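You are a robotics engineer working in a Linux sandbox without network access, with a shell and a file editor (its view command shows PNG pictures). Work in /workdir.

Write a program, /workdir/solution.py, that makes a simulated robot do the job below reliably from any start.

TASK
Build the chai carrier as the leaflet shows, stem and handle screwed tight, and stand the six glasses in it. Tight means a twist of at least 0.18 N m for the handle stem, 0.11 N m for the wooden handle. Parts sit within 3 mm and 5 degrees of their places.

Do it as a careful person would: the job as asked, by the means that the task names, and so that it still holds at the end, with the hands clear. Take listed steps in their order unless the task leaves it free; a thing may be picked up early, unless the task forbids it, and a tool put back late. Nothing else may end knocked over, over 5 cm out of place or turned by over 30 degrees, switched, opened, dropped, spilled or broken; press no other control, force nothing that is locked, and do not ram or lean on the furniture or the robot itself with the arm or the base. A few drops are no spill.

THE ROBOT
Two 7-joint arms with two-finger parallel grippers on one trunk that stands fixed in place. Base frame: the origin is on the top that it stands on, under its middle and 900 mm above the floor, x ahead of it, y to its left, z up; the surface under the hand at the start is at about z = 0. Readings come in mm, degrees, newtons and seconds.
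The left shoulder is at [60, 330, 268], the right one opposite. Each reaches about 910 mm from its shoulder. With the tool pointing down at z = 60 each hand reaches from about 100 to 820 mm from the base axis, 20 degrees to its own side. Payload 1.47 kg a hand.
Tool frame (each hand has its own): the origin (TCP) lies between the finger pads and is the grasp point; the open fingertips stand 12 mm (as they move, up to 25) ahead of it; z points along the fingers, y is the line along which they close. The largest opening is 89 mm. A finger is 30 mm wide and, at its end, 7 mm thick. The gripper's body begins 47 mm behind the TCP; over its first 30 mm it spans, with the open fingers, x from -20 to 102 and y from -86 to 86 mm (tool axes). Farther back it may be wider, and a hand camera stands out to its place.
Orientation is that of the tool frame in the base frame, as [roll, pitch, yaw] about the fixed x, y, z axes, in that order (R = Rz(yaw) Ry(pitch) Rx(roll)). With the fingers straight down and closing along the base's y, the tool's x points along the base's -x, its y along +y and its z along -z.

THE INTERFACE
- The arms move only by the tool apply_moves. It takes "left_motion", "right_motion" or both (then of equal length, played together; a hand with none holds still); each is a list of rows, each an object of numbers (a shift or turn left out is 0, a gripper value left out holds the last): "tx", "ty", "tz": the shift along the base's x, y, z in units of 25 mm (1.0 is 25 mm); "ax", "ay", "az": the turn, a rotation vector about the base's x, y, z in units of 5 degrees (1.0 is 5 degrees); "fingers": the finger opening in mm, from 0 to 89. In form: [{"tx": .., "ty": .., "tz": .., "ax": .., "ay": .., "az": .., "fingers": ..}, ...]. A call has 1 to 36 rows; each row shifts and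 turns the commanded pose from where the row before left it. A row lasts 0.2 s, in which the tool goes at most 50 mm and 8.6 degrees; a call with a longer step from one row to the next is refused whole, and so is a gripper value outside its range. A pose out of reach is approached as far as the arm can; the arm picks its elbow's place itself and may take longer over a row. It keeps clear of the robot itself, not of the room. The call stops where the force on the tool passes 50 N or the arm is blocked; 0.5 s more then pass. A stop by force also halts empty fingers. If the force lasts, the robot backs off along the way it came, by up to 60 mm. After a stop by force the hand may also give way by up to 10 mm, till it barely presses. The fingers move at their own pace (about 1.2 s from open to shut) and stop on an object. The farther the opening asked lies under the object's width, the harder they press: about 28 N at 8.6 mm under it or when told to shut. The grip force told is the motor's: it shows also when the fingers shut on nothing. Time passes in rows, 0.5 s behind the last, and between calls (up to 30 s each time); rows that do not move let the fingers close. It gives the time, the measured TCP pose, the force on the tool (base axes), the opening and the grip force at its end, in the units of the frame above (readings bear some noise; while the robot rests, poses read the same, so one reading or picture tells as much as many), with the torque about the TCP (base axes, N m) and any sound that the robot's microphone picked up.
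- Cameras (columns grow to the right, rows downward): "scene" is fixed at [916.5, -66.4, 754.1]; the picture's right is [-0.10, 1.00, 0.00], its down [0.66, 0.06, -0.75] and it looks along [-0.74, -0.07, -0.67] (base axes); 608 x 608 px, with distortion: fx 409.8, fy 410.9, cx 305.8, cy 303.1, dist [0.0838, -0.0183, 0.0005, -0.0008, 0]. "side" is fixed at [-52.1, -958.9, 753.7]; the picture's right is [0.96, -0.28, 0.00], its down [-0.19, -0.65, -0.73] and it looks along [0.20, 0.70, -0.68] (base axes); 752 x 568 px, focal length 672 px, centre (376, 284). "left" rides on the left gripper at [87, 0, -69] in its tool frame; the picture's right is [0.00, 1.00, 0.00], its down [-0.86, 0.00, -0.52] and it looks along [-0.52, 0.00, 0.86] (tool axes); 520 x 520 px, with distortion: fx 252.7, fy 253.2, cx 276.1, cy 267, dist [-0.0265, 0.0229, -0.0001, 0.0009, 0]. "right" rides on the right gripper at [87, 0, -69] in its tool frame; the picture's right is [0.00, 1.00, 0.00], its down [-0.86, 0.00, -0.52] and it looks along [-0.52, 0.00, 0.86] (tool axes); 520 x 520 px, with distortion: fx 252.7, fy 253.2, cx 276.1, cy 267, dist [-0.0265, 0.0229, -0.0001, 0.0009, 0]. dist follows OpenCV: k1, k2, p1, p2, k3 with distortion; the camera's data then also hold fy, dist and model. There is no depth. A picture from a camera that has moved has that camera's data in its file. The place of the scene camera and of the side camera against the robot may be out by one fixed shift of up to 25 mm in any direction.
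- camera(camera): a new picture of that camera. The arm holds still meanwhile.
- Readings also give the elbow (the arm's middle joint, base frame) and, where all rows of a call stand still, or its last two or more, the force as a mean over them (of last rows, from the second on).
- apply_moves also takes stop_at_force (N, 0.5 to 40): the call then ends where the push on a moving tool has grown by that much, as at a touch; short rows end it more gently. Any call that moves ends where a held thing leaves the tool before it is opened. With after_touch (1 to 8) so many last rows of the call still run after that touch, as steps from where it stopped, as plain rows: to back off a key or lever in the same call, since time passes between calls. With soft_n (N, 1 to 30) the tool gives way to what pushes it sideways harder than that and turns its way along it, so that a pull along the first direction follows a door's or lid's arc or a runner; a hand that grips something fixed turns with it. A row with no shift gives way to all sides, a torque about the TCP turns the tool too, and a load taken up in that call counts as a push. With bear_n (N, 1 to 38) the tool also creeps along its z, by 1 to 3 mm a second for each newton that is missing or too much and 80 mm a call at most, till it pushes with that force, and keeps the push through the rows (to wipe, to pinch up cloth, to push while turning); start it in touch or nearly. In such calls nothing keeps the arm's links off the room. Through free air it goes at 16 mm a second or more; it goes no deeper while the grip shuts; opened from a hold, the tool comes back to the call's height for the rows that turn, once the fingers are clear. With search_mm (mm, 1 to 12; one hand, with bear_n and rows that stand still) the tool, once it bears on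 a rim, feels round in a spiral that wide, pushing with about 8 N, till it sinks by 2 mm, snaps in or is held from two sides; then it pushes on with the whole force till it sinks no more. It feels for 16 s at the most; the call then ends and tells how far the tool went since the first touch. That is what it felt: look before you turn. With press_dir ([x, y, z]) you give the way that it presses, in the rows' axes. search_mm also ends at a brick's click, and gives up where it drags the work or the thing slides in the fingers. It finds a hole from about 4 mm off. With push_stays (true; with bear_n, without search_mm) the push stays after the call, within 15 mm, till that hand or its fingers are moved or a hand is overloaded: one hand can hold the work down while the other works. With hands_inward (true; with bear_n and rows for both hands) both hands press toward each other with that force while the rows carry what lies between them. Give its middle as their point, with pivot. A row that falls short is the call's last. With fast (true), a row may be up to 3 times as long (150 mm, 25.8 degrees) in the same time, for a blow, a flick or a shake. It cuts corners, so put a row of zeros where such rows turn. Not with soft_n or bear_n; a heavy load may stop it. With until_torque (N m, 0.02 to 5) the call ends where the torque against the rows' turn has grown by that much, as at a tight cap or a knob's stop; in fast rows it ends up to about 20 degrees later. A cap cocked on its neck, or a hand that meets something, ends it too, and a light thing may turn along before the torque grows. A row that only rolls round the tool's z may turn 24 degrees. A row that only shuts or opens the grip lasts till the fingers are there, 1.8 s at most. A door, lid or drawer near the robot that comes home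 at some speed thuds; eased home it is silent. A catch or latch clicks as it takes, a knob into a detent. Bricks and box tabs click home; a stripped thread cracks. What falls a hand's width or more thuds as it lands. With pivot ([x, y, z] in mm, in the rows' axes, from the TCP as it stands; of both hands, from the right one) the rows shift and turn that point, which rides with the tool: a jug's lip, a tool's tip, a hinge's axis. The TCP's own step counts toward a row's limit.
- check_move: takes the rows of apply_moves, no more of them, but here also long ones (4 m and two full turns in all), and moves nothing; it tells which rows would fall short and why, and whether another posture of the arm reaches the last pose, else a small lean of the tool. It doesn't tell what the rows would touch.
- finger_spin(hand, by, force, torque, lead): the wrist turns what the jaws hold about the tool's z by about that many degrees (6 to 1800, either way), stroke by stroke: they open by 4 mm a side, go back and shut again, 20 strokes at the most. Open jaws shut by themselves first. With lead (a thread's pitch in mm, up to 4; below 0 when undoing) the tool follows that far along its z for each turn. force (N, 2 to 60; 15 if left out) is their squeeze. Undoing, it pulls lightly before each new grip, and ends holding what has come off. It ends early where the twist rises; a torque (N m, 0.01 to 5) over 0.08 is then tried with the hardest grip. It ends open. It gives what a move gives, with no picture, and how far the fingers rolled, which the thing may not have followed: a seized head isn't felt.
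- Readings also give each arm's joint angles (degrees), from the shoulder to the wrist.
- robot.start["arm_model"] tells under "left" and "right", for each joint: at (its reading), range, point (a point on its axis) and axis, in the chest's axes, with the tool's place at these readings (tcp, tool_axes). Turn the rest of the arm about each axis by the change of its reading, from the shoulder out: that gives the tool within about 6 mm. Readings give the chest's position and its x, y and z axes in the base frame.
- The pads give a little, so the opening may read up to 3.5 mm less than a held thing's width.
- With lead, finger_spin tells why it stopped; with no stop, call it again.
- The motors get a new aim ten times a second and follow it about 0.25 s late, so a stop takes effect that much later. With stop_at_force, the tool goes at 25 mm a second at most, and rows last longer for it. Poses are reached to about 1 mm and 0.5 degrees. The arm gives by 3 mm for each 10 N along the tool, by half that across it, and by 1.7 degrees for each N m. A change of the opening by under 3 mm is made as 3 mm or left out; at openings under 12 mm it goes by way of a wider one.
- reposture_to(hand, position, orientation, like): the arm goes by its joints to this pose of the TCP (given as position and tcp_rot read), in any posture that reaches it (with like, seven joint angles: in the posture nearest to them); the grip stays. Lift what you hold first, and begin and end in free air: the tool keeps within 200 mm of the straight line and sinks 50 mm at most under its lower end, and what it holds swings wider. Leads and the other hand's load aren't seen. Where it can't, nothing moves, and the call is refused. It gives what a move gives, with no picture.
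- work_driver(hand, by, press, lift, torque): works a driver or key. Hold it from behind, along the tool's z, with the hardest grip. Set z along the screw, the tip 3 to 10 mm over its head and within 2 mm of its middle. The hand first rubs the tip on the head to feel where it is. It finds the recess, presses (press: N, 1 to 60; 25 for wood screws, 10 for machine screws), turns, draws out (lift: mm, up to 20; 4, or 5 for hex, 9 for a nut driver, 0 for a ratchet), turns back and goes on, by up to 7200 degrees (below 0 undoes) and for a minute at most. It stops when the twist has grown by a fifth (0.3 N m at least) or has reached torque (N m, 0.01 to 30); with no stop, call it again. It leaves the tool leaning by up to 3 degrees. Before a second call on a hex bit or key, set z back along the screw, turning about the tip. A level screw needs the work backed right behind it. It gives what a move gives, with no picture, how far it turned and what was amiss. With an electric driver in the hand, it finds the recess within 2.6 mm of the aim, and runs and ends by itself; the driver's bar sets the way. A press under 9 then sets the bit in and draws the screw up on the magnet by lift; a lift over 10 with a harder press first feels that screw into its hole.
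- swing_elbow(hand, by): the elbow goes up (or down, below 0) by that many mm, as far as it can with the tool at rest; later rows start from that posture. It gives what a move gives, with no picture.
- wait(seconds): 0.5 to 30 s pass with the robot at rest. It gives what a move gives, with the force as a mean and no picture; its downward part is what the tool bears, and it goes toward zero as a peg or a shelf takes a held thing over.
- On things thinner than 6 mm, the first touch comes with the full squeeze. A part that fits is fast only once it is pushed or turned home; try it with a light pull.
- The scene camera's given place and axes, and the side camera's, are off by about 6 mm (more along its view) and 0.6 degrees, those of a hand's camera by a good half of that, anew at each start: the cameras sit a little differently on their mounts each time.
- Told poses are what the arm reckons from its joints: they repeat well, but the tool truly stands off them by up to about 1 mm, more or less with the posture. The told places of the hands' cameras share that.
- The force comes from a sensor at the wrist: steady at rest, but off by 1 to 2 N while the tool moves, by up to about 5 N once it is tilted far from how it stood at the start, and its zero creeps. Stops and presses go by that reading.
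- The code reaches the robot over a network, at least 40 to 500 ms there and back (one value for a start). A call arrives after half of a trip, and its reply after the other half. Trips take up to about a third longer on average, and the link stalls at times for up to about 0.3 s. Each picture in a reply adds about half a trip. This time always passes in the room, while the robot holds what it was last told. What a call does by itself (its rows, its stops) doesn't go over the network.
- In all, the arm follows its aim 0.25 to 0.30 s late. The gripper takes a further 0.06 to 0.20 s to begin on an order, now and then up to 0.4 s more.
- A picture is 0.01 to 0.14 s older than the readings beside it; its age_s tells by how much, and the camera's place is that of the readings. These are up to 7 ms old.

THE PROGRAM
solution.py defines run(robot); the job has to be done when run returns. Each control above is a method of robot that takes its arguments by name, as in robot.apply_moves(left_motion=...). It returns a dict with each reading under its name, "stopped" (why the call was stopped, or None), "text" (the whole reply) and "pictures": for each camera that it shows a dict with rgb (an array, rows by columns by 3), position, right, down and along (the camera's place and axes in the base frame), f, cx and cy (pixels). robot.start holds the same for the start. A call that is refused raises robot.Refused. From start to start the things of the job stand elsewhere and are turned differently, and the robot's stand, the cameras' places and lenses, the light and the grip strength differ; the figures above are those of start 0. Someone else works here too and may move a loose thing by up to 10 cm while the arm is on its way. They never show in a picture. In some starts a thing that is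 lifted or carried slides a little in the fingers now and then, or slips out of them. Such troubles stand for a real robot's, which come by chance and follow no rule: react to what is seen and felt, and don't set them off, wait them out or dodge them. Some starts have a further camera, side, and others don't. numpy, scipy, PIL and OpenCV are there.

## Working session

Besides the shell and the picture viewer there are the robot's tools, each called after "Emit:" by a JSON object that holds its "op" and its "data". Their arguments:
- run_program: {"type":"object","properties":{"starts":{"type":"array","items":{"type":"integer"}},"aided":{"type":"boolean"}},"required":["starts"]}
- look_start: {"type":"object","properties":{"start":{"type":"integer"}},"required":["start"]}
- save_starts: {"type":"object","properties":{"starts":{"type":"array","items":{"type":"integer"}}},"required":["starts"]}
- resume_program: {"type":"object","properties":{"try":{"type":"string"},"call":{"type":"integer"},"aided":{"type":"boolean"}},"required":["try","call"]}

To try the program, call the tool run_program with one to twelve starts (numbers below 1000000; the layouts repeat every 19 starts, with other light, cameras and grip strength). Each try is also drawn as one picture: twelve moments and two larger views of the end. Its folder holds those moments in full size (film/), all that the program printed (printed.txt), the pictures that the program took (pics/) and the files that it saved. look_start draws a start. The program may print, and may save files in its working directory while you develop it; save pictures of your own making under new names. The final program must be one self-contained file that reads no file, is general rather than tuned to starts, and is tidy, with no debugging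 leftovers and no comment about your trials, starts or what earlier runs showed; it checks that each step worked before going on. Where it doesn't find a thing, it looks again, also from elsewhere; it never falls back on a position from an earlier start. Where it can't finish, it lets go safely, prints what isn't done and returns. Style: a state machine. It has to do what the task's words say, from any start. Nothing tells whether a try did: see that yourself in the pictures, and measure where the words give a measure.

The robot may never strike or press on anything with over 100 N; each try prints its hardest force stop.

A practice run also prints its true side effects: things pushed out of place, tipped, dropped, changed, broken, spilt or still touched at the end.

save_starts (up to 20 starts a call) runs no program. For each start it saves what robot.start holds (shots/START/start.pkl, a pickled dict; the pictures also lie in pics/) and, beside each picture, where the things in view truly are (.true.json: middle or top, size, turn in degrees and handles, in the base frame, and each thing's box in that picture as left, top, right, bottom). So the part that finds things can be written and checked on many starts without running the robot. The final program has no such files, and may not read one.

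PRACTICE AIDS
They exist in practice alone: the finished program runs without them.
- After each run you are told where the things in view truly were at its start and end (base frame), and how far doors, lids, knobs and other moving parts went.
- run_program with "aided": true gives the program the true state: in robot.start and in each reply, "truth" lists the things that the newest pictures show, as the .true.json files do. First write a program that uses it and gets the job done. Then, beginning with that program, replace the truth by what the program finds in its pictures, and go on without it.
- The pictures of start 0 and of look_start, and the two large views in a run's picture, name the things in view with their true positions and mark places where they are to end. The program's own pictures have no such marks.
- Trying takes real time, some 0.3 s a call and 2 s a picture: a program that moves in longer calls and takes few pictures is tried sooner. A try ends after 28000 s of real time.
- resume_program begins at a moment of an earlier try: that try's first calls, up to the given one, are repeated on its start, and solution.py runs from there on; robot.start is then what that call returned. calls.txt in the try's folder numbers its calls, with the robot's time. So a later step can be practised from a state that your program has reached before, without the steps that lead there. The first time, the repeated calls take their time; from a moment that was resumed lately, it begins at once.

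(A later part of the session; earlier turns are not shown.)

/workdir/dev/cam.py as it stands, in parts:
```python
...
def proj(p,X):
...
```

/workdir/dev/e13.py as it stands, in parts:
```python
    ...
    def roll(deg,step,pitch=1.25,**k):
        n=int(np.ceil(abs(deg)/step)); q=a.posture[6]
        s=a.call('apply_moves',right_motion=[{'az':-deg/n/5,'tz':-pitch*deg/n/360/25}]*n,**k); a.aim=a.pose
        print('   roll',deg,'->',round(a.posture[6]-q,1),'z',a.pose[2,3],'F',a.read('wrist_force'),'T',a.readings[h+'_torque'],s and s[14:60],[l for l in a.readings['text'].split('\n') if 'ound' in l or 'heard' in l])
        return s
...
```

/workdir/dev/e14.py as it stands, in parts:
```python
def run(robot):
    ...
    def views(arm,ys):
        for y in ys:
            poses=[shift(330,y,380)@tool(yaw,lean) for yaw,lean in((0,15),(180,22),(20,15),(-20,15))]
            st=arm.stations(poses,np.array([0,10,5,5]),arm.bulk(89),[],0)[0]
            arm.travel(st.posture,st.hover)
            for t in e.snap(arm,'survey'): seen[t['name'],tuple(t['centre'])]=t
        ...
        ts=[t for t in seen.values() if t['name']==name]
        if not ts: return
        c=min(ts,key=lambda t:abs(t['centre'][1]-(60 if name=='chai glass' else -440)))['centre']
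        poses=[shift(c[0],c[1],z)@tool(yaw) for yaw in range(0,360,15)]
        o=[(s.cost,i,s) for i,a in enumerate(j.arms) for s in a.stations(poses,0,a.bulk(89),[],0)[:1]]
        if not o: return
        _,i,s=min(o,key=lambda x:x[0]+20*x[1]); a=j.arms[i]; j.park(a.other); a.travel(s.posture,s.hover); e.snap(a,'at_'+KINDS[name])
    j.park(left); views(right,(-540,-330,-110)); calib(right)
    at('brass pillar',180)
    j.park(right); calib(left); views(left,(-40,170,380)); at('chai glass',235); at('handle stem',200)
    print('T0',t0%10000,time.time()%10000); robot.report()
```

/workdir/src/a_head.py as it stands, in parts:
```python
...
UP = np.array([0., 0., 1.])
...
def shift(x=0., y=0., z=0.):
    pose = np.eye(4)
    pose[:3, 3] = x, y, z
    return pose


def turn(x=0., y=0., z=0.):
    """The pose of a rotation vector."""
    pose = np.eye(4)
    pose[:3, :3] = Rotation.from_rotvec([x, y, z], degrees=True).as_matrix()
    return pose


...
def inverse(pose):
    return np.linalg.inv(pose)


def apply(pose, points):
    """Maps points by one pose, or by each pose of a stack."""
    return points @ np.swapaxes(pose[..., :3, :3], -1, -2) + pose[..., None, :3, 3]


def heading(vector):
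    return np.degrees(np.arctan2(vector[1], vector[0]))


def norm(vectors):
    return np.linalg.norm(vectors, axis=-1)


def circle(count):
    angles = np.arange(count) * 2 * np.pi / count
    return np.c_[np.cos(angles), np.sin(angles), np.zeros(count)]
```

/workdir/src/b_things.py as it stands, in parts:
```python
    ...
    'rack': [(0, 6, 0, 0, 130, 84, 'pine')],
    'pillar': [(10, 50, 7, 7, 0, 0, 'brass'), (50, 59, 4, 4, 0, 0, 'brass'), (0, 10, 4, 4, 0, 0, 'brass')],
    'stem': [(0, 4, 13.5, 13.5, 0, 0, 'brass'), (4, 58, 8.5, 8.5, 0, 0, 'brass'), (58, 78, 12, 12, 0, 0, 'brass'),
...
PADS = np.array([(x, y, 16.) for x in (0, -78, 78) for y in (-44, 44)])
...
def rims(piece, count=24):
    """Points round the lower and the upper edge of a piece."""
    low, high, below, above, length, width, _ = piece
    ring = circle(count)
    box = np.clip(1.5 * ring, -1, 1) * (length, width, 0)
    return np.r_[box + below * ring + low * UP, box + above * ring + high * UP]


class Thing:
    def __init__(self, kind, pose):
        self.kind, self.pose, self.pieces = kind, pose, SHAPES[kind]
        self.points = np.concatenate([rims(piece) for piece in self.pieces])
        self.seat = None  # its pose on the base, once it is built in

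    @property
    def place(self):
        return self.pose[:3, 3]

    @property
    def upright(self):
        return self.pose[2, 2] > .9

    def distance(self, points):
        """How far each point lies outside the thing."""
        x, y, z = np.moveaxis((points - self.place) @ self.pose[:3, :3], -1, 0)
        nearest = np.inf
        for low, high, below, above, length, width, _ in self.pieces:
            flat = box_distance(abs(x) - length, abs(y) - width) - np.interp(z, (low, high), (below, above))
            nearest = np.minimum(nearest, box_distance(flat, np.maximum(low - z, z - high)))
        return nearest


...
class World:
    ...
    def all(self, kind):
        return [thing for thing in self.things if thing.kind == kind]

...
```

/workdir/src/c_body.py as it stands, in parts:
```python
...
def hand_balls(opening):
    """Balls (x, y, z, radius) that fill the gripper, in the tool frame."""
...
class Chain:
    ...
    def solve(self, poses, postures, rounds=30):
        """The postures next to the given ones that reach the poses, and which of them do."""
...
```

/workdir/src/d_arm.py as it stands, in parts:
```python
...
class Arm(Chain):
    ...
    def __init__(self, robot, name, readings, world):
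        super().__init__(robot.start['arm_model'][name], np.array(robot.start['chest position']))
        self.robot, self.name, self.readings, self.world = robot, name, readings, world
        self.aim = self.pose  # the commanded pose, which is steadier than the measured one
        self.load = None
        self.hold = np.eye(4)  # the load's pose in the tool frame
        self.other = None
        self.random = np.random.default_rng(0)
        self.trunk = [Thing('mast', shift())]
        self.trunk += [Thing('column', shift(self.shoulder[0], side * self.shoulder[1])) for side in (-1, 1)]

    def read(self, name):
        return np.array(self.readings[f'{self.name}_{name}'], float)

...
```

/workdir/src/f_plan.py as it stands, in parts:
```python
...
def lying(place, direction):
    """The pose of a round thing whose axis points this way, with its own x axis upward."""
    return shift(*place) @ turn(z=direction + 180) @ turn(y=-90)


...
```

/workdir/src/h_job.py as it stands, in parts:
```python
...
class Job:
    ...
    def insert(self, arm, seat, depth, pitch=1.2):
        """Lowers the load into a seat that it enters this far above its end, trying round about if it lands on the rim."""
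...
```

View /tmp/m.png

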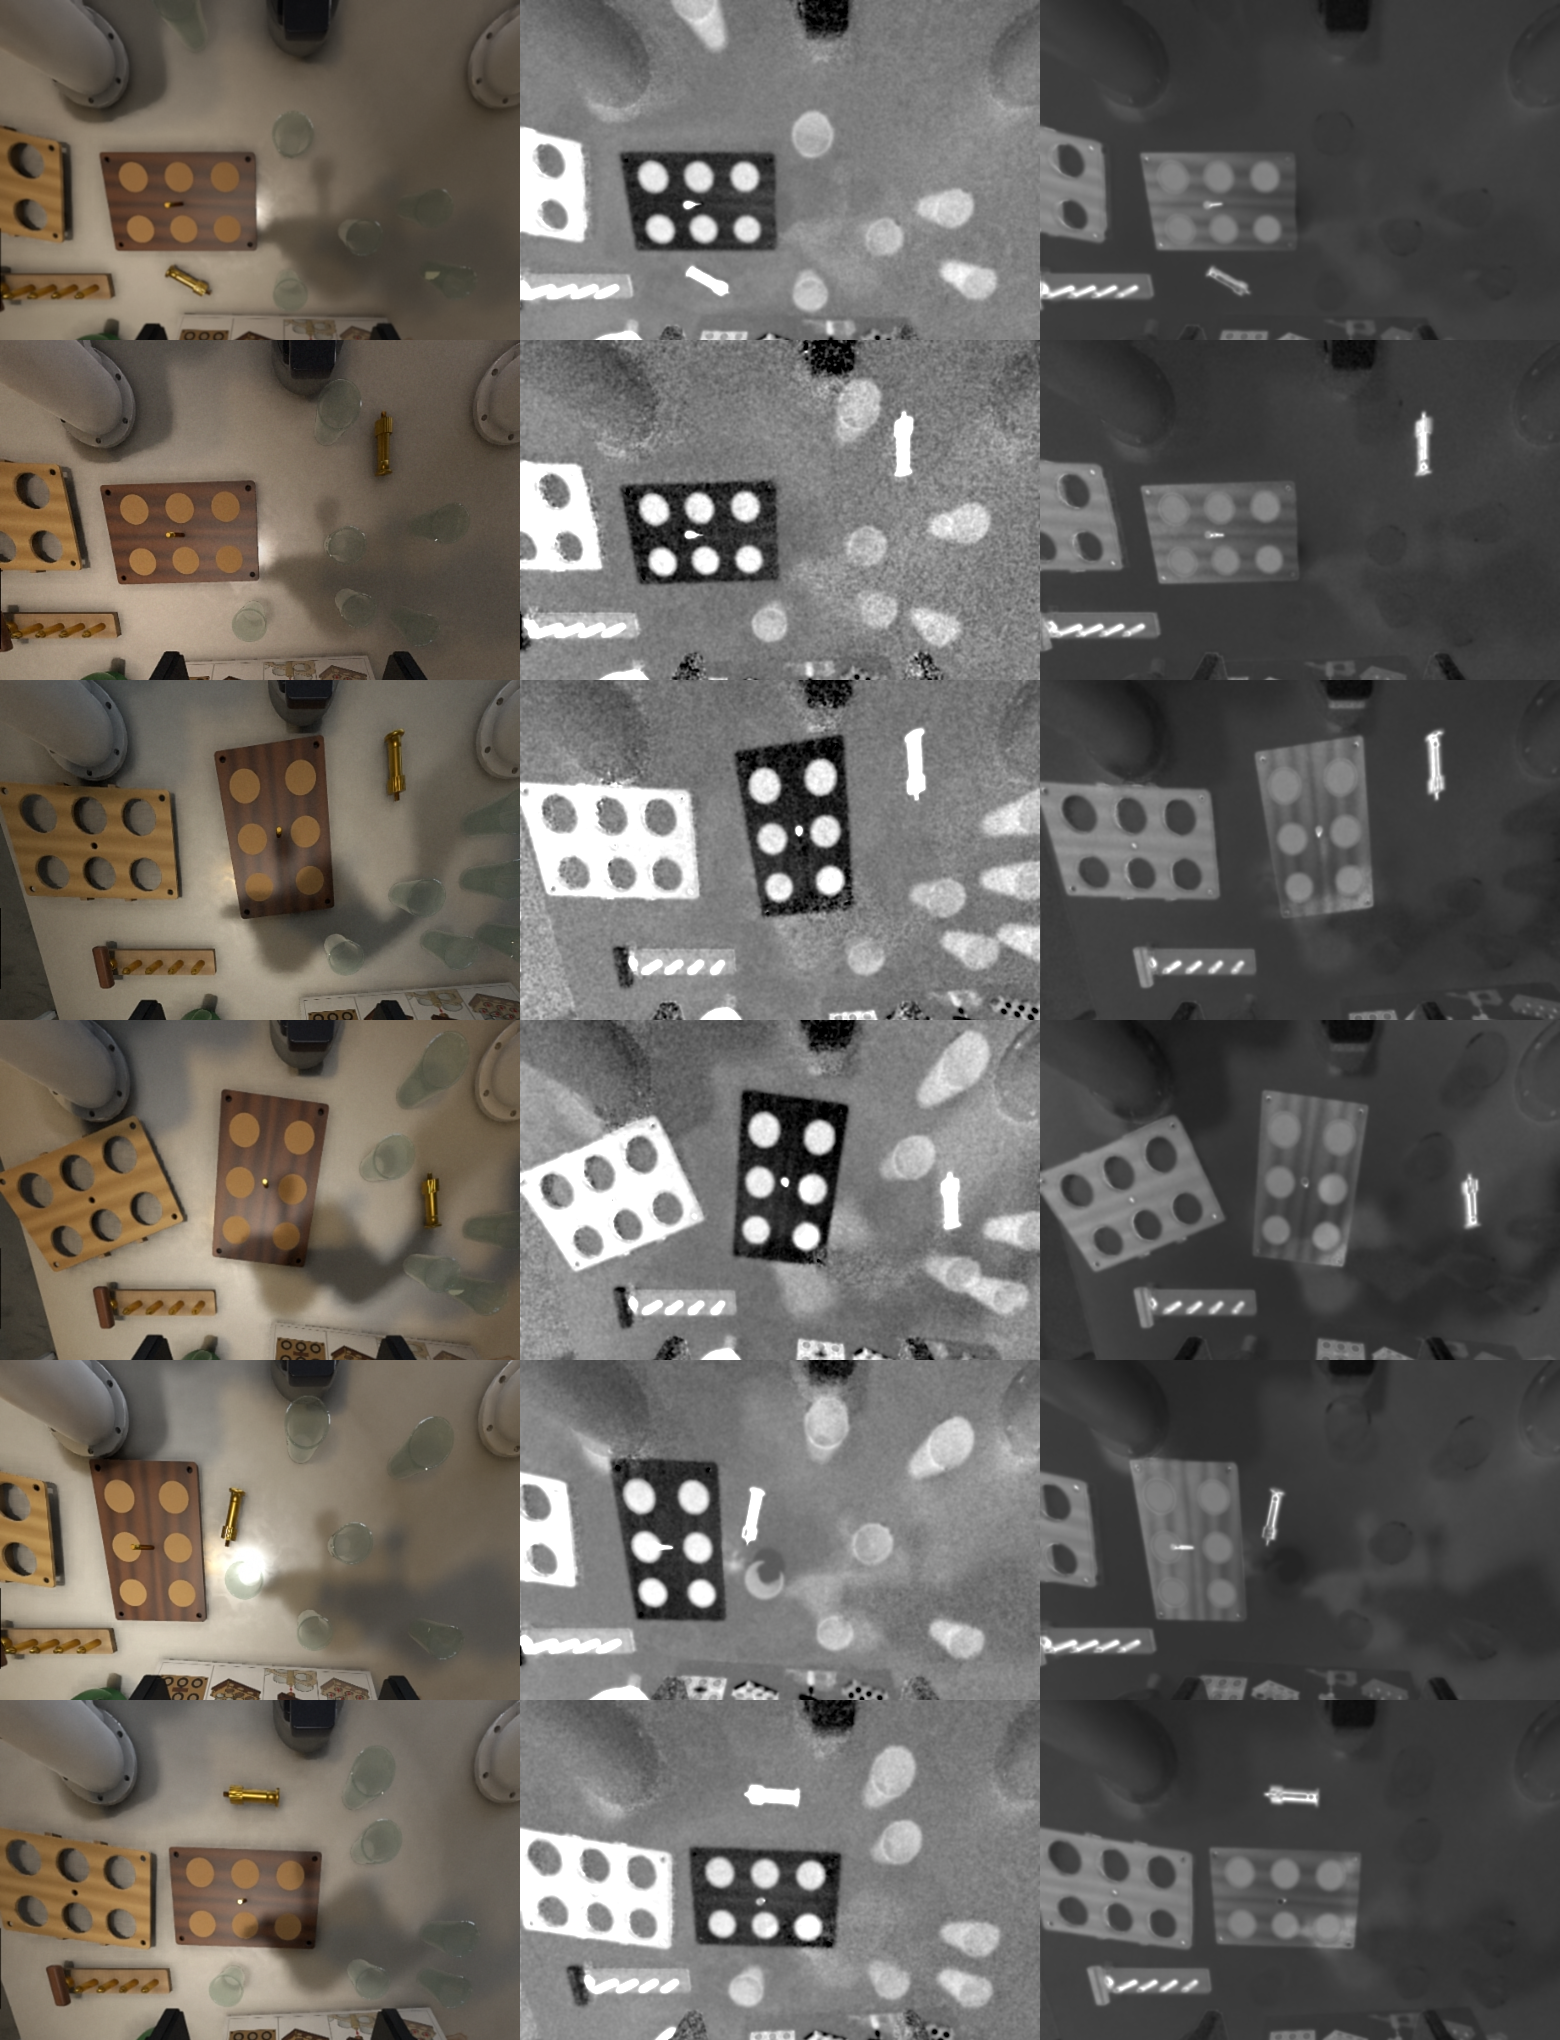

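```bash
cd /workdir && cat > dev/v2.py <<'EOF'
import sys,glob,pickle,numpy as np,cv2
sys.path.insert(0,'dev'); from cam import proj
from scipy.ndimage import gaussian_filter,map_coordinates
np.set_printoptions(precision=3,suppress=True,linewidth=170)
canvas=np.full((900,1500,3),255,np.uint8)
col=dict(table=(120,120,120),glass=(0,170,0),teak=(0,0,200),cork=(200,0,200),pine=(255,100,0),brass=(0,190,255),board=(200,200,0),handle=(80,80,255))
S={k:[] for k in col}; rng=np.random.default_rng(0)
for f in sorted(glob.glob('runs/02[01]_*/p0*.pkl')):
    p=pickle.load(open(f,'rb')); im=p['rgb'].astype(float)
    s=gaussian_filter(im,(.7,.7,0)); L=np.log(s+4)
    a=L[...,1]-(L[...,0]+L[...,2])/2; b=L[...,0]-L[...,2]; v=s.mean(2)
    m=(abs(b-.2)<.3)&(v>50)&(v<220); m[440:]=0
    a0=np.median(a[m]); b0=np.median(b[m])
    def add(k,X):
        uv=proj(p,np.array(X,float).reshape(-1,3)); ok=(uv>10).all(1)&(uv[:,0]<510)&(uv[:,1]<290); uv=uv[ok]
        if len(uv): S[k].append(np.c_[map_coordinates(b,uv.T[::-1],order=1)-b0,map_coordinates(a,uv.T[::-1],order=1)-a0])
    i=rng.integers(0,m.sum(),12); S['table'].append(np.c_[b[m][i]-b0,a[m][i]-a0])
    for t in p['truth']:
        c=np.array(t['centre']); y=np.radians(t['yaw']); u=np.array([np.cos(y),np.sin(y),0]); w=np.array([-u[1],u[0],0]); Z=np.array([0,0,1.])
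        if t['name']=='chai glass': add('glass',[c+20*Z])
        if t['name']=='carrier base':
            add('teak',[c-23*Z+x*u for x in(-100,-60,60,100)]); add('cork',[c-23*Z+x*u+q*w for x in(-78,78) for q in(-44,44)])
        if t['name']=='glass rack': add('pine',[c+3*Z+x*u for x in(-100,-60,60,100)])
        if t['name']=='handle stem':
            uv=proj(p,c)
            if (uv>20).all() and uv[1]<290 and uv[0]<500:
                x,yy=uv.astype(int); bb=b[yy-12:yy+12,x-12:x+12].ravel()-b0; aa=a[yy-12:yy+12,x-12:x+12].ravel()-a0; k=np.flatnonzero(bb>.4)
                if len(k): k=rng.choice(k,8); S['brass'].append(np.c_[bb[k],aa[k]])
        if t['name']=='wooden handle': add('handle',[c+16*Z+x*u for x in(-25,0,25)])
        if t['name']=='parts board' : add('board',[c*(1,1,0)+16*Z+x*u+q*w for x in(-100,) for q in(-12,12)])
for k,v in S.items():
    v=np.concatenate(v); print(k,len(v),np.percentile(v,[5,50,95],axis=0).T)
    for b,a in v: cv2.circle(canvas,(int(250+b*500),int(700-a*1000)),1,col[k],-1)
for b in np.arange(0,2.5,.5): cv2.line(canvas,(int(250+b*500),0),(int(250+b*500),900),(200,200,200))
for a in np.arange(-.1,.7,.1): cv2.line(canvas,(0,int(700-a*1000)),(1500,int(700-a*1000)),(200,200,200))
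cv2.imwrite('/tmp/m.png',canvas)
EOF
python dev/v2.py
```

```text
Traceback (most recent call last):
  File "/workdir/dev/v2.py", line 19, in <module>
    c=np.array(t['centre']); y=np.radians(t['yaw']); u=np.array([np.cos(y),np.sin(y),0]); w=np.array([-u[1],u[0],0]); Z=np.array([0,0,1.])
                                          ~^^^^^^^
KeyError: 'yaw'
```

View /tmp/m.png

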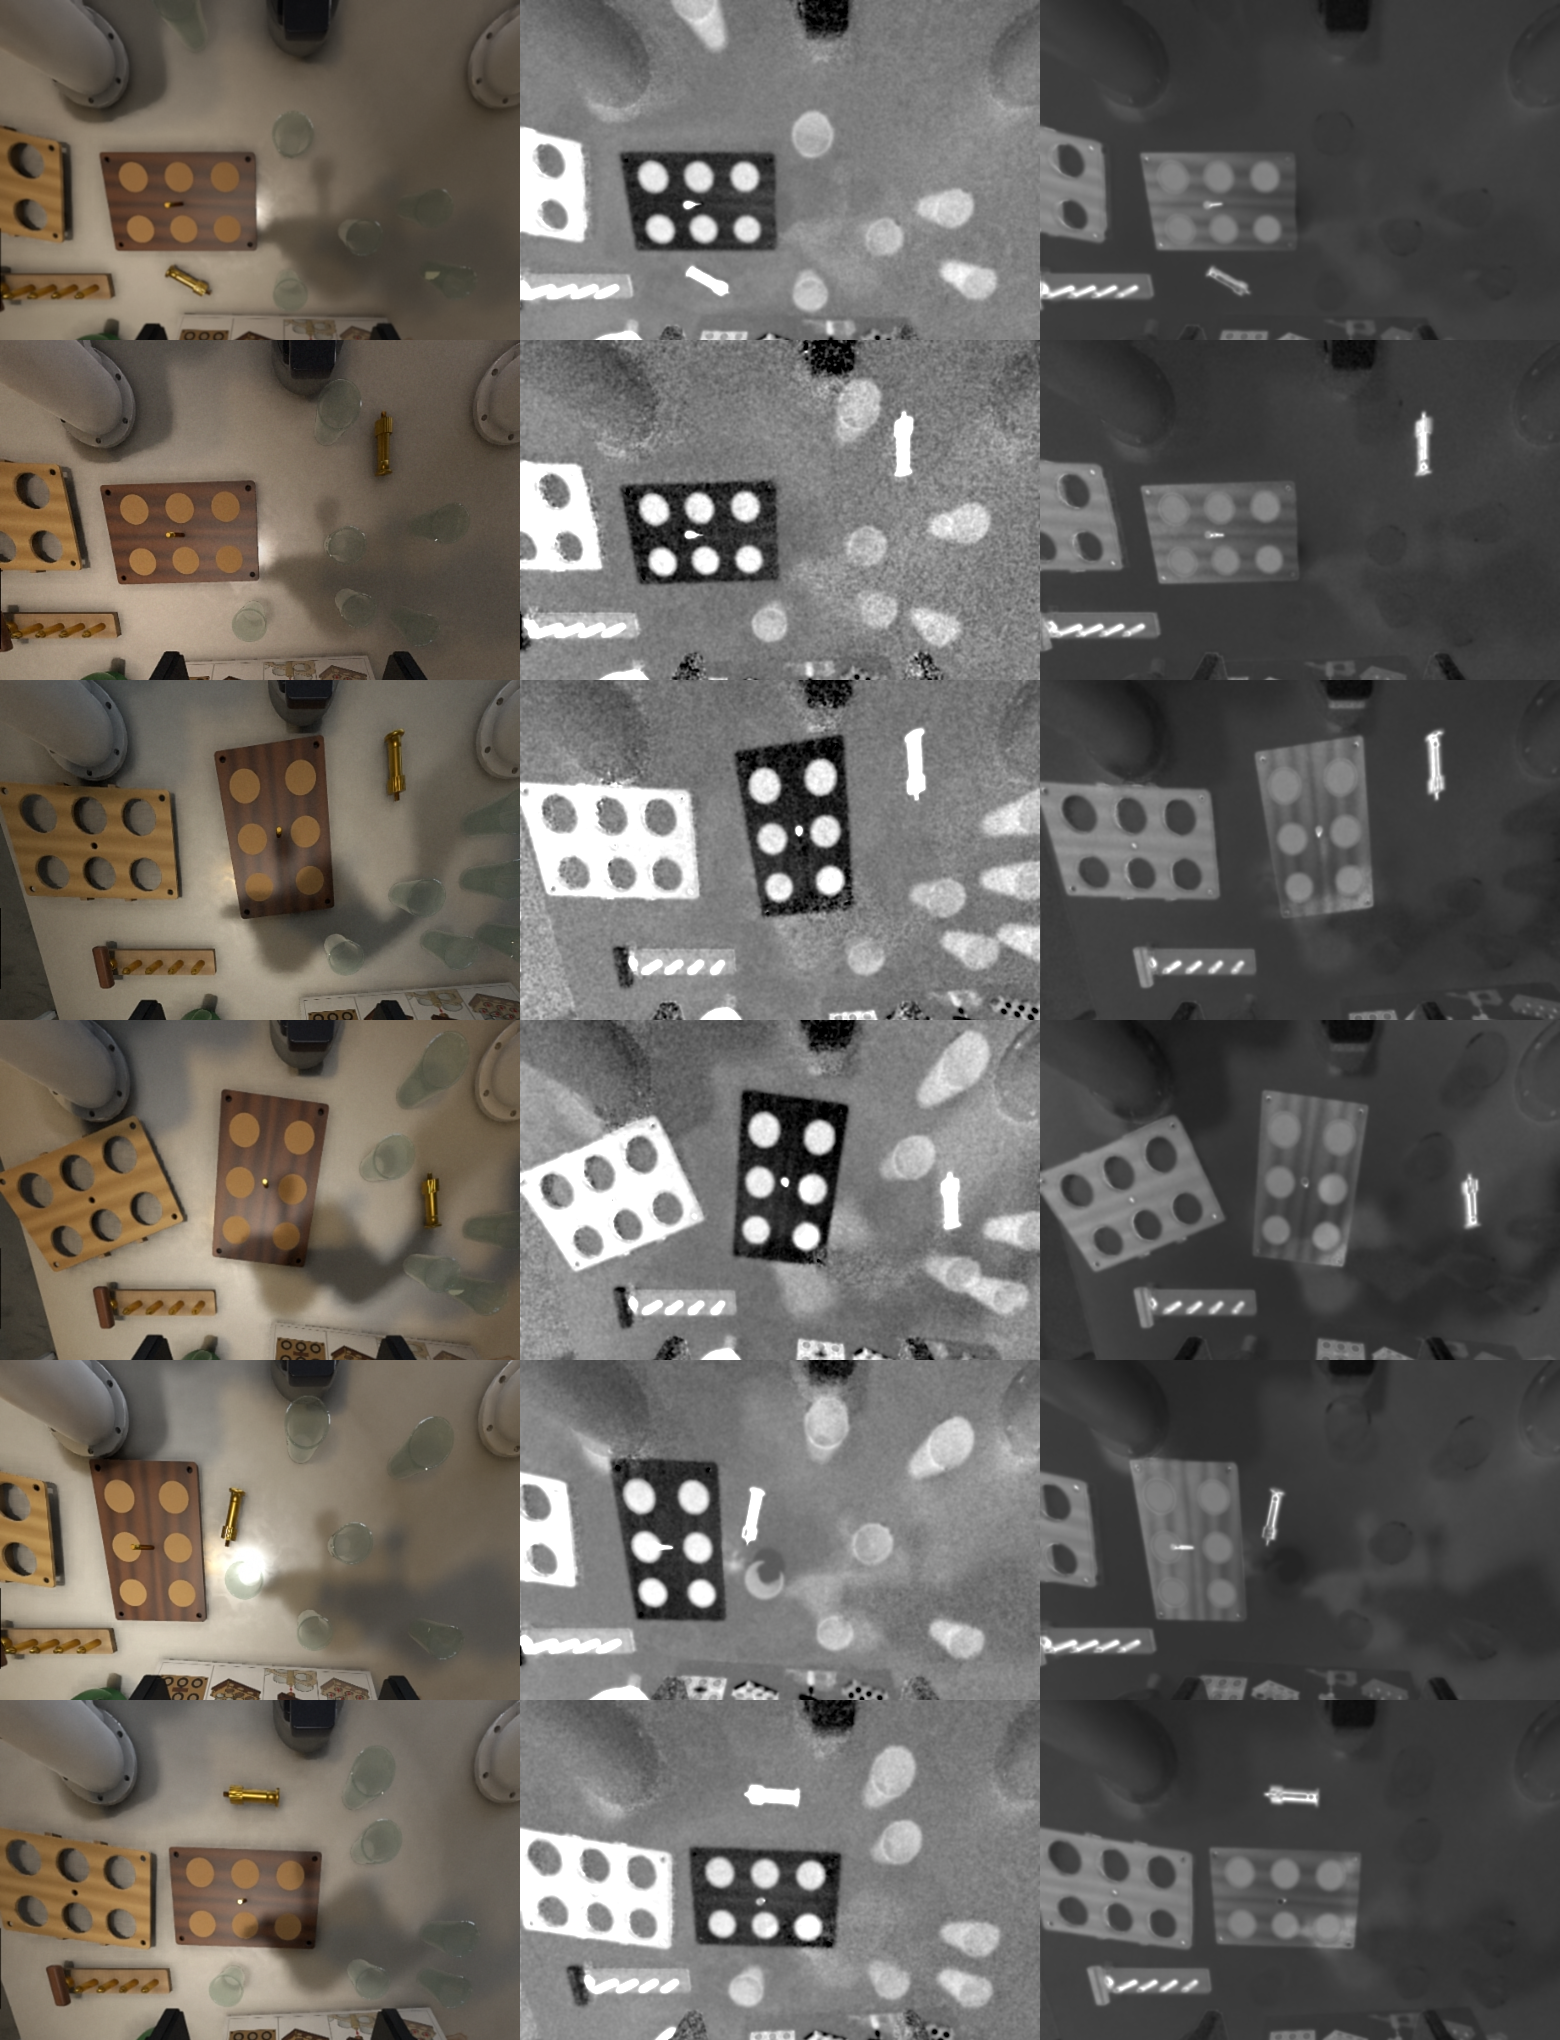

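```bash
cd /workdir && sed -i "s/t\['yaw'\]/t.get('yaw',0)/" dev/v2.py && sed -i "s/cv2.imwrite('\/tmp\/m.png',canvas)/cv2.imwrite('\/tmp\/m.png',cv2.resize(canvas,None,fx=.7,fy=.7,interpolation=cv2.INTER_AREA))/" dev/v2.py && python dev/v2.py
```

```text
table 3036 [[-0.124 -0.001  0.145]
 [-0.023 -0.     0.041]]
glass 607 [[-0.09  -0.028  0.022]
 [ 0.027  0.049  0.064]]
teak 816 [[ 0.121  0.341  0.638]
 [-0.084 -0.059 -0.035]]
cork 813 [[0.524 0.611 0.719]
 [0.061 0.076 0.1  ]]
pine 329 [[0.435 0.59  0.66 ]
 [0.057 0.093 0.114]]
brass 1096 [[0.481 1.176 1.781]
 [0.124 0.375 0.616]]
board 130 [[0.333 0.42  1.234]
 [0.021 0.035 0.329]]
handle 110 [[ 0.132  0.545  0.744]
 [-0.069 -0.05   0.003]]
```

View /tmp/m.png

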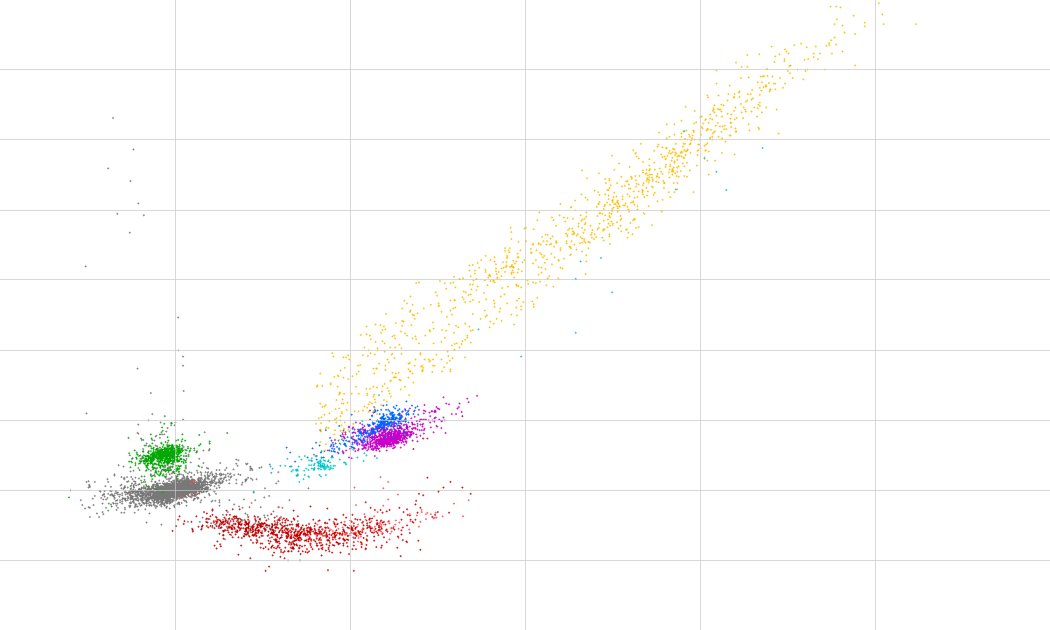

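```bash
cd /workdir && cat > src/e_view.py <<'EOF'
# ---------------------------------------------------------------- pictures

Sighting = namedtuple('Sighting', 'pose score seen')
Sighting.__doc__ = "A fitted pose, the contrast along the thing's outline there (0 to 1), and the share of it in view."


def ramp(values, none, full):
    return np.clip((values - none) / (full - none), 0, 1)


def materials(rgb):
    """How much each pixel looks like each material, judged by its hue against that of the table."""
    smooth = gaussian_filter(rgb.astype(float), (.7, .7, 0))
    red, green, blue = np.moveaxis(np.log(smooth + 4), -1, 0)
    warmth, tint = red - blue, green - (red + blue) / 2
    lit = (smooth.mean(2) > 50) & (smooth.max(2) < 235)
    lit[int(.8 * len(lit)):] = False
    table = lit & (abs(warmth - .2) < .35)
    for _ in range(3):
        white = np.median(warmth[table]), np.median(tint[table])
        table = lit & (abs(warmth - white[0]) < .15)
    warmth, tint = warmth - white[0], tint - white[1]
    brass = ramp(tint, .11, .24) * ramp(warmth, .25, .5)
    tint = tint - .14 * warmth
    return {'brass': brass,
            'teak': ramp(tint, -.025, -.1) * ramp(warmth, -.05, .1),
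            'pine': ramp(warmth, .12, .48) * ramp(tint, -.09, -.04),
            'glass': ramp(tint, -.01, .06) * ramp(tint, .17, .12) * (1 - brass) * ramp(smooth.mean(2), 15, 30)}


def pick_out(image, pixels):
    return map_coordinates(image, (pixels[..., 1], pixels[..., 0]), order=1)


class View:
    """A picture from a hand's camera, with the parts of it that the hand and its load leave open."""

    def __init__(self, picture, arm):
        self.arm, self.evidence = arm, materials(picture['rgb'])
        self.told = shift(*picture['position'])
        self.told[:3, :3] = Rotation.from_matrix(np.c_[picture['right'], picture['down'], picture['along']]).as_matrix()
        self.focus = np.array([picture['f'], picture.get('fy', picture['f'])])
        self.centre = np.array([picture['cx'], picture['cy']])
        self.lens = picture.get('dist', np.zeros(5))
        self.frame = np.zeros(picture['rgb'].shape[:2], np.uint8)
        self.frame[4:int(.83 * len(self.frame)), 4:-4] = 1
        self.open = self.frame.copy()
        fingers = hand_balls(arm.opening)[11:]
        for finger in np.split(fingers, 2):
            skin = finger[:, None, :3] + (finger[:, None, 3:] + 2) * np.r_[np.eye(3), -np.eye(3)]
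            self.paint(cv2.convexHull(self.project(apply(arm.pose, skin.reshape(-1, 3))).astype(np.int32)), 0)
        if arm.load:
            held = Thing(arm.load.kind, arm.pose @ arm.hold)
            free = self.open.copy()
            for points, _, hollow in self.contours(held):
                self.paint(self.project(apply(held.pose, points)), hollow)
            self.open &= free
        self.open = cv2.erode(self.open, np.ones((9, 9), np.uint8))

    @property
    def pose(self):
        return self.told @ self.arm.mount

    def paint(self, polygon, value):
        cv2.fillPoly(self.open, [np.round(polygon).astype(np.int32)], int(value))

    def project(self, points):
        local = apply(inverse(self.pose), points)
        flat = np.clip(local[..., :2] / np.maximum(local[..., 2:], 5), -3, 3)
        k1, k2, p1, p2, k3 = self.lens
        square = np.minimum((flat ** 2).sum(-1, keepdims=True), 2.5)
        bent = flat * (1 + square * (k1 + square * (k2 + square * k3)) + 2 * flat @ [[p2], [p1]]) + square * (p2, p1)
        return bent * self.focus + self.centre

    def contours(self, thing):
        """The closed outlines of a thing from here, in its own frame: (points, material, whether it is a hole)."""
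        eye = apply(inverse(thing.pose), self.pose[None, :3, 3])[0]
        if thing.kind in ('base', 'rack'):
            return plate_contours(thing, eye)
        contours = []
        for piece in thing.pieces:
            points = rims(piece)
            if thing.kind != 'pillar' or piece[0] > 0 or not thing.upright or thing.place[2] > 10:
                pixels = self.project(apply(thing.pose, points))
                order = cv2.convexHull(pixels.astype(np.float32), returnPoints=False).ravel()
                order = np.r_[order, order[0]]
                way = np.r_[0, np.cumsum(norm(np.diff(pixels[order], axis=0)))]
                marks = np.linspace(0, way[-1], int(np.clip(way[-1] / 2, 12, 100)), endpoint=False)
                contours.append((np.transpose([np.interp(marks, way, axis) for axis in points[order].T]), piece[6], False))
        return contours

    def edges(self, thing, reach, held=False):
        """Along the open part of the outline: points, pixels, outward normals, evidence profiles; and its share."""
        steps = np.arange(-reach - 3, reach + 3.1, .5)
        contours = self.contours(thing)
        outlines = [self.project(apply(thing.pose, points)) for points, _, _ in contours]
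        parts, total = [], 0
        for (points, material, hollow), pixels in zip(contours, outlines):
            normals = outward(pixels) * (-1 if hollow else 1)
            keep = np.ones(len(points), bool)
            if thing.kind not in ('base', 'rack'):
                for other in outlines:
                    if other is not pixels:
                        keep &= ((pixels[:, None] - other) * outward(other)).sum(-1).max(1) > .5
            total += keep.sum()
            keep &= pick_out(self.frame if held else self.open, pixels) > 0
            profiles = pick_out(self.evidence[material], (pixels[:, None] + steps[:, None] * normals[:, None])[keep])
            parts.append((points[keep], pixels[keep], normals[keep], profiles))
        points, pixels, normals, profiles = (np.concatenate(column) for column in zip(*parts))
        return points, pixels, normals, profiles, len(points) / max(total, 1)


def outward(pixels):
    """The outward normals of a closed outline."""
    along = np.roll(pixels, -1, 0) - np.roll(pixels, 1, 0)
    normals = along[:, ::-1] * (1, -1) / np.maximum(norm(along), 1e-6)[:, None]
    return normals * np.sign((normals * (pixels - pixels.mean(0))).sum())


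def plate_contours(plate, eye):
    """The edge of a plate, and the base's pads or the rack's holes. A wall that faces the eye ends at its foot."""
    _, top, _, _, length, width, material = plate.pieces[0]

    def wall(points, normals):
        return points + top * UP * (((eye - points) * normals).sum(1, keepdims=True) < 0)

    sides = []
    for normal, half, span in zip(circle(4), (length, width) * 2, (width, length) * 2):
        marks = np.linspace(6 - span, span - 6, span // 3)[:, None]
        sides.append(wall(half * normal + marks * np.cross(UP, normal), normal))
    ring = circle(36)
    rounds = [pad + 24 * ring if plate.kind == 'base' else wall(pad * (1, 1, 0) + 27 * ring, -ring) for pad in PADS]
    return [(np.concatenate(sides), material, False)] + [(points, material, True) for points in rounds]


def steepest(profiles, reach):
    """Where each profile falls most, and by how much."""
    places = np.arange(-reach, reach + .1, .5)
    sums = np.cumsum(np.pad(profiles, ((0, 0), (1, 0))), 1)
    count = len(places)
    falls = (sums[:, 6:6 + count] - sums[:, :count] - sums[:, 13:] + sums[:, 7:7 + count]) / 6
    best = (falls - .1 * abs(places) / (reach + 1)).argmax(1)
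    peak = falls[np.arange(len(best)), best]
    weights = np.maximum(falls - .6 * peak[:, None], 1e-9) * (abs(places - places[best, None]) < 2.5)
    return (weights * places).sum(1) / weights.sum(1), peak


def fit(thing, views, reaches=(6, 3, 2), spread=(20, 20, 0, 0, 0, 20), frame=None, mount=False):
    """Moves a pose of the thing till its outline meets the edges in the views.

    The reaches say how many pixels away an edge is sought, round by round. The spread gives the expected shifts and
    turns, about the thing's middle or, for a held thing, the tool's frame. With mount, the camera's seat on the hand
    is fitted as well.
    """
    held, arm = frame is not None, views[0].arm
    frame = frame if held else shift(*thing.middle)
    spread = np.r_[spread, mount * np.array([4, 4, 4, .6, .6, .6])]
    free, own, trial = spread > 0, inverse(frame) @ thing.pose, Thing(thing.kind, thing.pose)

    def misses(shares):
        values = np.zeros(12)
        values[free] = shares * spread[free]
        trial.pose = frame @ shift(*values[:3]) @ turn(*values[3:6]) @ own
        if mount:
            arm.mount = shift(*values[6:9]) @ turn(*values[9:])
        return np.concatenate([((view.project(apply(trial.pose, points)) - marks) * normals).sum(1)
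                               for view, points, marks, normals in targets] + [[]])

    shares = np.zeros(free.sum())
    for reach in reaches:
        targets, weights = [], []
        for view in views:
            points, pixels, normals, profiles, _ = view.edges(trial, reach, held)
            offsets, falls = steepest(profiles, reach)
            targets.append((view, points, pixels + offsets[:, None] * normals, normals))
            weights.append(ramp(falls, .12, .6))
        weights = np.concatenate(weights)
        for _ in range(3):
            now = misses(shares)
            gain = np.transpose([(misses(shares + 1e-3 * step) - now) / 1e-3 for step in np.eye(len(shares))])
            trust = weights / (1 + (now / (.4 * reach)) ** 2)
            shares -= np.linalg.solve((gain.T * trust) @ gain + np.eye(len(shares)), gain.T @ (trust * now) + shares)
        misses(shares)
    profiles, shown = zip(*[view.edges(trial, 0, held)[3:] for view in views])
    falls = steepest(np.concatenate(profiles), 0)[1]
    return Sighting(trial.pose, falls.sum() / max(len(falls), 15), max(shown))


EOF
python - <<'EOF'
import re
p='/workdir/src/b_things.py'; s=open(p).read()
s=s.replace('''    @property
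    def upright(self):''','''    @property
    def middle(self):
        return self.place + self.pose[:3, 2] * self.points[:, 2].max() / 2

    @property
    def upright(self):''')
s=s.replace("(50, 59, 4, 4, 0, 0, 'brass')","(50, 60, 4, 4, 0, 0, 'brass')")
open(p,'w').write(s)
p='/workdir/src/d_arm.py'; s=open(p).read()
s=s.replace('''        self.other = None
''','''        self.mount = np.eye(4)  # how the camera sits against its told place
        self.other = None
''')
open(p,'w').write(s)
EOF
cat > dev/off.py <<'EOF'
# offline harness: loads the source parts and makes views from saved pictures
import glob,pickle,time,sys,os
exec(''.join(open(f).read() for f in sorted(glob.glob('/workdir/src/*.py'))))
np.set_printoptions(precision=1,suppress=True,linewidth=190)
KINDS={'carrier base':'base','glass rack':'rack','brass pillar':'pillar','chai glass':'glass','handle stem':'stem','wooden handle':'handle'}
HALF={'base':39,'rack':3,'pillar':30,'glass':42.5,'handle':16,'stem':45}
def true_pose(t):
    k=KINDS[t['name']]; c=np.array(t['centre'],float)
    if t['tilt']>60 and k in('stem','pillar','glass'): return lying(c,t['yaw'])@shift(z=-HALF[k])
    return shift(*c)@turn(z=t['yaw'])@shift(z=-HALF[k])
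class FakeArm:
    def __init__(s,n): s.name=n; s.mount=np.eye(4); s.load=None
def mkview(p,arms):
    a=arms[p['arm']]; a.pose=p['tool']; a.opening=p['w']; a.load=p['load'] and Thing(p['load'],np.eye(4)); a.hold=p['hold']
    v=View(p,a); v.p=p; v.truth=[Thing(KINDS[t['name']],true_pose(t)) for t in p['truth'] or [] if t['name'] in KINDS]; return v
def load(d,pat='p*.pkl'):
    out=[]
    for f in sorted(glob.glob(d+'/'+pat)):
        p=pickle.load(open(f,'rb')); p['tag']=os.path.basename(f)[5:-4]; p['file']=f; out.append(p)
    return out
def draw(v,things,img=None,s=2,held=False,col=(255,0,255)):
    im=cv2.resize(v.p['rgb'] if img is None else np.dstack([(img*255).astype(np.uint8)]*3),None,fx=s,fy=s,interpolation=cv2.INTER_CUBIC)
    for t in things:
        for q in v.edges(t,0,held)[1]:
            x,y=np.round((q+.5)*s-.5).astype(int); im[y:y+1+(s>2),x:x+1+(s>2)]=col
    return im
def save(ims,n=3,f='/tmp/m.png'):
    ims=list(ims)
    while len(ims)%n: ims.append(np.zeros_like(ims[0]))
    cv2.imwrite(f,np.vstack([np.hstack(ims[i:i+n]) for i in range(0,len(ims),n)])[:,:,::-1])
EOF
cat > dev/v3.py <<'EOF'
exec(open('/workdir/dev/off.py').read())
M={}
for d in sorted(glob.glob('runs/02[01]_*')):
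    ps=load(d); arms={n:FakeArm(n) for n in('left','right')}; vs=[mkview(p,arms) for p in ps]
    base=[t for v in vs for t in v.truth if t.kind=='base'][0]
    for n,a in arms.items():
        t0=time.time(); V=[v for v in vs if v.arm is a and v.p['tag'] in('survey','calib')]
        b=Thing('base',shift(3,-2)@base.pose); s=fit(b,V,(14,8,4,2,2),mount=True); b.pose=s.pose
        each=np.array([(fit(b,[v],(2,2)).pose-s.pose)[:2,3] for v in vs if v.arm is a and v.edges(b,0)[4]>.6])
        print(d[-7:],n[0],'mount',a.mount[:3,3],Rotation.from_matrix(a.mount[:3,:3]).as_rotvec(degrees=True),'err',(s.pose-base.pose)[:2,3],round(heading((inverse(base.pose)@s.pose)[:,0]),1),'score %.2f'%s.score,'views',norm(each).round(1),'%.2fs'%(time.time()-t0))
        M[d,n]=a.mount
pickle.dump(M,open('/tmp/mounts.pkl','wb'))
EOF
python dev/v3.py
```

```text
start38 l mount [ 1.5 -1.3 -3.1] [0.4 0.6 0.1] err [-0.3 -1.1] -0.0 score 0.72 views [0.1 0.  0.  0.1 0.1] 0.16s
start38 r mount [-2.8 -0.2 -9.6] [-0.2 -0.1 -0.1] err [ 0.  -0.1] -0.1 score 0.72 views [0.8 0.5 1.3 0.1 0.1 0.1 2.3] 0.17s
start41 l mount [-1.3  0.5 -7.3] [-0.   0.2 -0.2] err [-1.   0.6] 0.0 score 0.71 views [0.1 0.1 0.1 0.6 0.6 0.7] 0.16s
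start41 r mount [ 2.3  0.3 -4.3] [-0.3  0.1 -0.3] err [0.9 0. ] -0.0 score 0.71 views [0.1 0.2 0.1 0.1 0.1 1.9 1.6] 0.16s
start45 l mount [ 0.5  3.1 -7.4] [-0.3 -0.1 -0.1] err [-0.5  1.5] -0.1 score 0.73 views [0.2 0.  0.  0.4 0.1] 0.15s
start45 r mount [ 2.5  1.5 -3. ] [-0.1 -0.2  0.2] err [-0.7 -0.7] -0.2 score 0.70 views [0.8 0.3 0.9 0.  0.1 0.1 1.2] 0.18s
start49 l mount [-4.5  3.2 -3.7] [ 0.5  0.2 -0.1] err [ 0.6 -0.6] 0.3 score 0.78 views [0.  0.1 0.1 0.2 0.1] 0.15s
start49 r mount [ 1.1  1.8 -8.4] [-0.1  0.3  0. ] err [-1.5  0.8] 0.2 score 0.74 views [1.1 0.2 1.  0.  0.1 0.2 2. ] 0.17s
start50 l mount [ 3.5  2.2 -7.8] [-0.1  0.2 -0.1] err [1.2 0.5] 0.1 score 0.71 views [0.1 0.  0.  0.1 0.1] 0.15s
start50 r mount [ 1.5  1.5 -8.6] [-0.1 -0.5 -0.7] err [-0.6  1.1] -0.1 score 0.72 views [0.8 0.2 0.8 0.2 0.1 0.1 1.7 1.1] 0.17s
start56 l mount [-3.9 -1.8 -6.8] [ 0.1  0.2 -0.1] err [0.6 0.1] -0.1 score 0.74 views [0.1 0.  0.  0.2 0.2] 0.17s
start56 r mount [-1.1  4.2 -4.2] [ 0.  -0.2 -0. ] err [-0.7 -0.4] -0.0 score 0.73 views [0.3 0.4 0.3 0.3 0.2 1.2] 0.17s
start58 l mount [ 2.1 -0.6  1.5] [-0.4  0.2  0.1] err [-0.7  0.3] 0.4 score 0.74 views [0.2 0.1 0.2 0.3 0.4] 0.16s
start58 r mount [ 5.9 -0.1 -1.3] [-0.3  0.1 -0.4] err [-1.2 -1.9] 0.5 score 0.74 views [0.5 0.4 0.  0.1 0. ] 0.15s
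start59 l mount [-2.4 -0.9  3.4] [-0.1  0.6  0. ] err [-1.5 -0.8] -0.2 score 0.71 views [0.2 0.1 0.1 0.2] 0.13s
start59 r mount [ 2.2 -0.8 -1.9] [-0.1 -0.2  0.2] err [ 0.5 -0.1] -0.0 score 0.73 views [0.6 0.2 1.1 0.3 0.2 0.2 2.6] 0.16s
start61 l mount [1.2 1.4 0. ] [ 0.2  0.1 -0.3] err [-0.   1.7] -0.1 score 0.74 views [0.1 0.1 0.  0.2 0.5] 0.15s
start61 r mount [ 0.5  1.9 -1.1] [-0.4  0.2 -0.1] err [-0.4 -0.2] -0.2 score 0.78 views [0.3 0.3 0.  0.1 0.1 0.6] 0.16s
start62 l mount [0.6 2.3 0.4] [ 0.1  0.1 -0.2] err [-1.4  0.4] 0.1 score 0.72 views [0.2 0.2 0.1 0.4 0.3] 0.15s
start62 r mount [-1.9  3.1 -3.5] [ 0.   0.1 -0.2] err [0.  0.3] 0.1 score 0.72 views [0.3 0.5 0.1 0.1 0.2 0.7 1.4] 0.16s
start63 l mount [ 1.2 -1.5 -4.5] [-0.1  0.3 -0.4] err [-1.1 -0.1] -0.5 score 0.71 views [0.2 0.2 0.1 0.3 0.4] 0.15s
start63 r mount [ 6.8 -0.6 -1.7] [-0.2 -0.5 -0.2] err [-1.1 -1.9] -0.5 score 0.73 views [0.4 1.2 0.1 0.1 0.1 1.5] 0.16s
start65 l mount [-1.7  5.6  0.6] [0.1 0.3 0.3] err [-0.8  0.3] 0.3 score 0.70 views [0.  0.1 0.1 0.2 0.1] 0.14s
start65 r mount [ 3.4  1.9 -2. ] [ 0.  -0.1  0.1] err [ 0.9 -0.5] 0.2 score 0.74 views [0.6 0.3 0.8 0.1 0.2 0.2 0.5] 0.16s
start66 l mount [1.  2.9 2. ] [-0.1  0.1 -0.1] err [0.6 1. ] -0.1 score 0.71 views [0.1 0.  0.1 0.1 0.7] 0.14s
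start66 r mount [-1.8 -1.   2.6] [-0.2 -0.1 -0.2] err [-1.   1.3] 0.2 score 0.71 views [0.4 0.7 0.5 0.5 0.4 0.4 3.  1.7] 0.17s
start67 l mount [-1.4  5.3 -3.3] [ 0.3 -0.1  0.1] err [0.  0.9] 0.2 score 0.71 views [0.2 0.1 0.1 0.1 0.6] 0.14s
start67 r mount [-1.4  0.6  0.9] [0.2 0.1 0.3] err [ 0.3 -1. ] 0.3 score 0.69 views [1.4 0.1 1.1 0.2 0.2 0.3 2.7] 0.16s
start70 l mount [-1.5  5.6 -0.9] [0.3 0.5 0. ] err [ 0.8 -0.8] 0.0 score 0.75 views [0.1 0.1 0.1 0.2 0.2] 0.15s
start70 r mount [ 1.2  2.1 -5.2] [-0.2 -0.3 -0.1] err [-1.5  0.3] -0.0 score 0.75 views [0.3 0.7 0.1 0.1 0.1] 0.15s
start71 l mount [ -1.5   3.4 -11.6] [ 0.1 -0.2  0. ] err [-0.3  1. ] 0.1 score 0.72 views [0.2 0.2 0.1 0.2 0.3] 0.15s
start71 r mount [ 2.3  0.8 -5.2] [ 0.1  0.  -0.2] err [-0.3  0.2] 0.2 score 0.75 views [0.4 0.3 0.2 0.2 0.2 1.4 0.9] 0.16s
start72 l mount [0.7 2.5 1.7] [0.1 0.1 0. ] err [ 0.3 -0.5] 0.2 score 0.73 views [0.1 0.1 0.  0.2 0.3] 0.16s
start72 r mount [ 3.9 -0.8 -8.5] [-0.4 -0.8  0.2] err [-0.8  1.2] 0.1 score 0.70 views [0.5 0.7 0.1 0.2 0.1 2.1] 0.16s
start73 l mount [-2.5  1.2  0.2] [0.1 0.2 0.5] err [-1.4  0. ] -0.1 score 0.71 views [0.3 0.2 0.2 0.  0.3] 0.16s
start73 r mount [ 1.7  3.2 -6.5] [-0.2 -0.4 -0.4] err [ 1.1 -0.5] -0.2 score 0.79 views [0.6 1.  0.  0.  0.  0.9 1.4] 0.16s
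```

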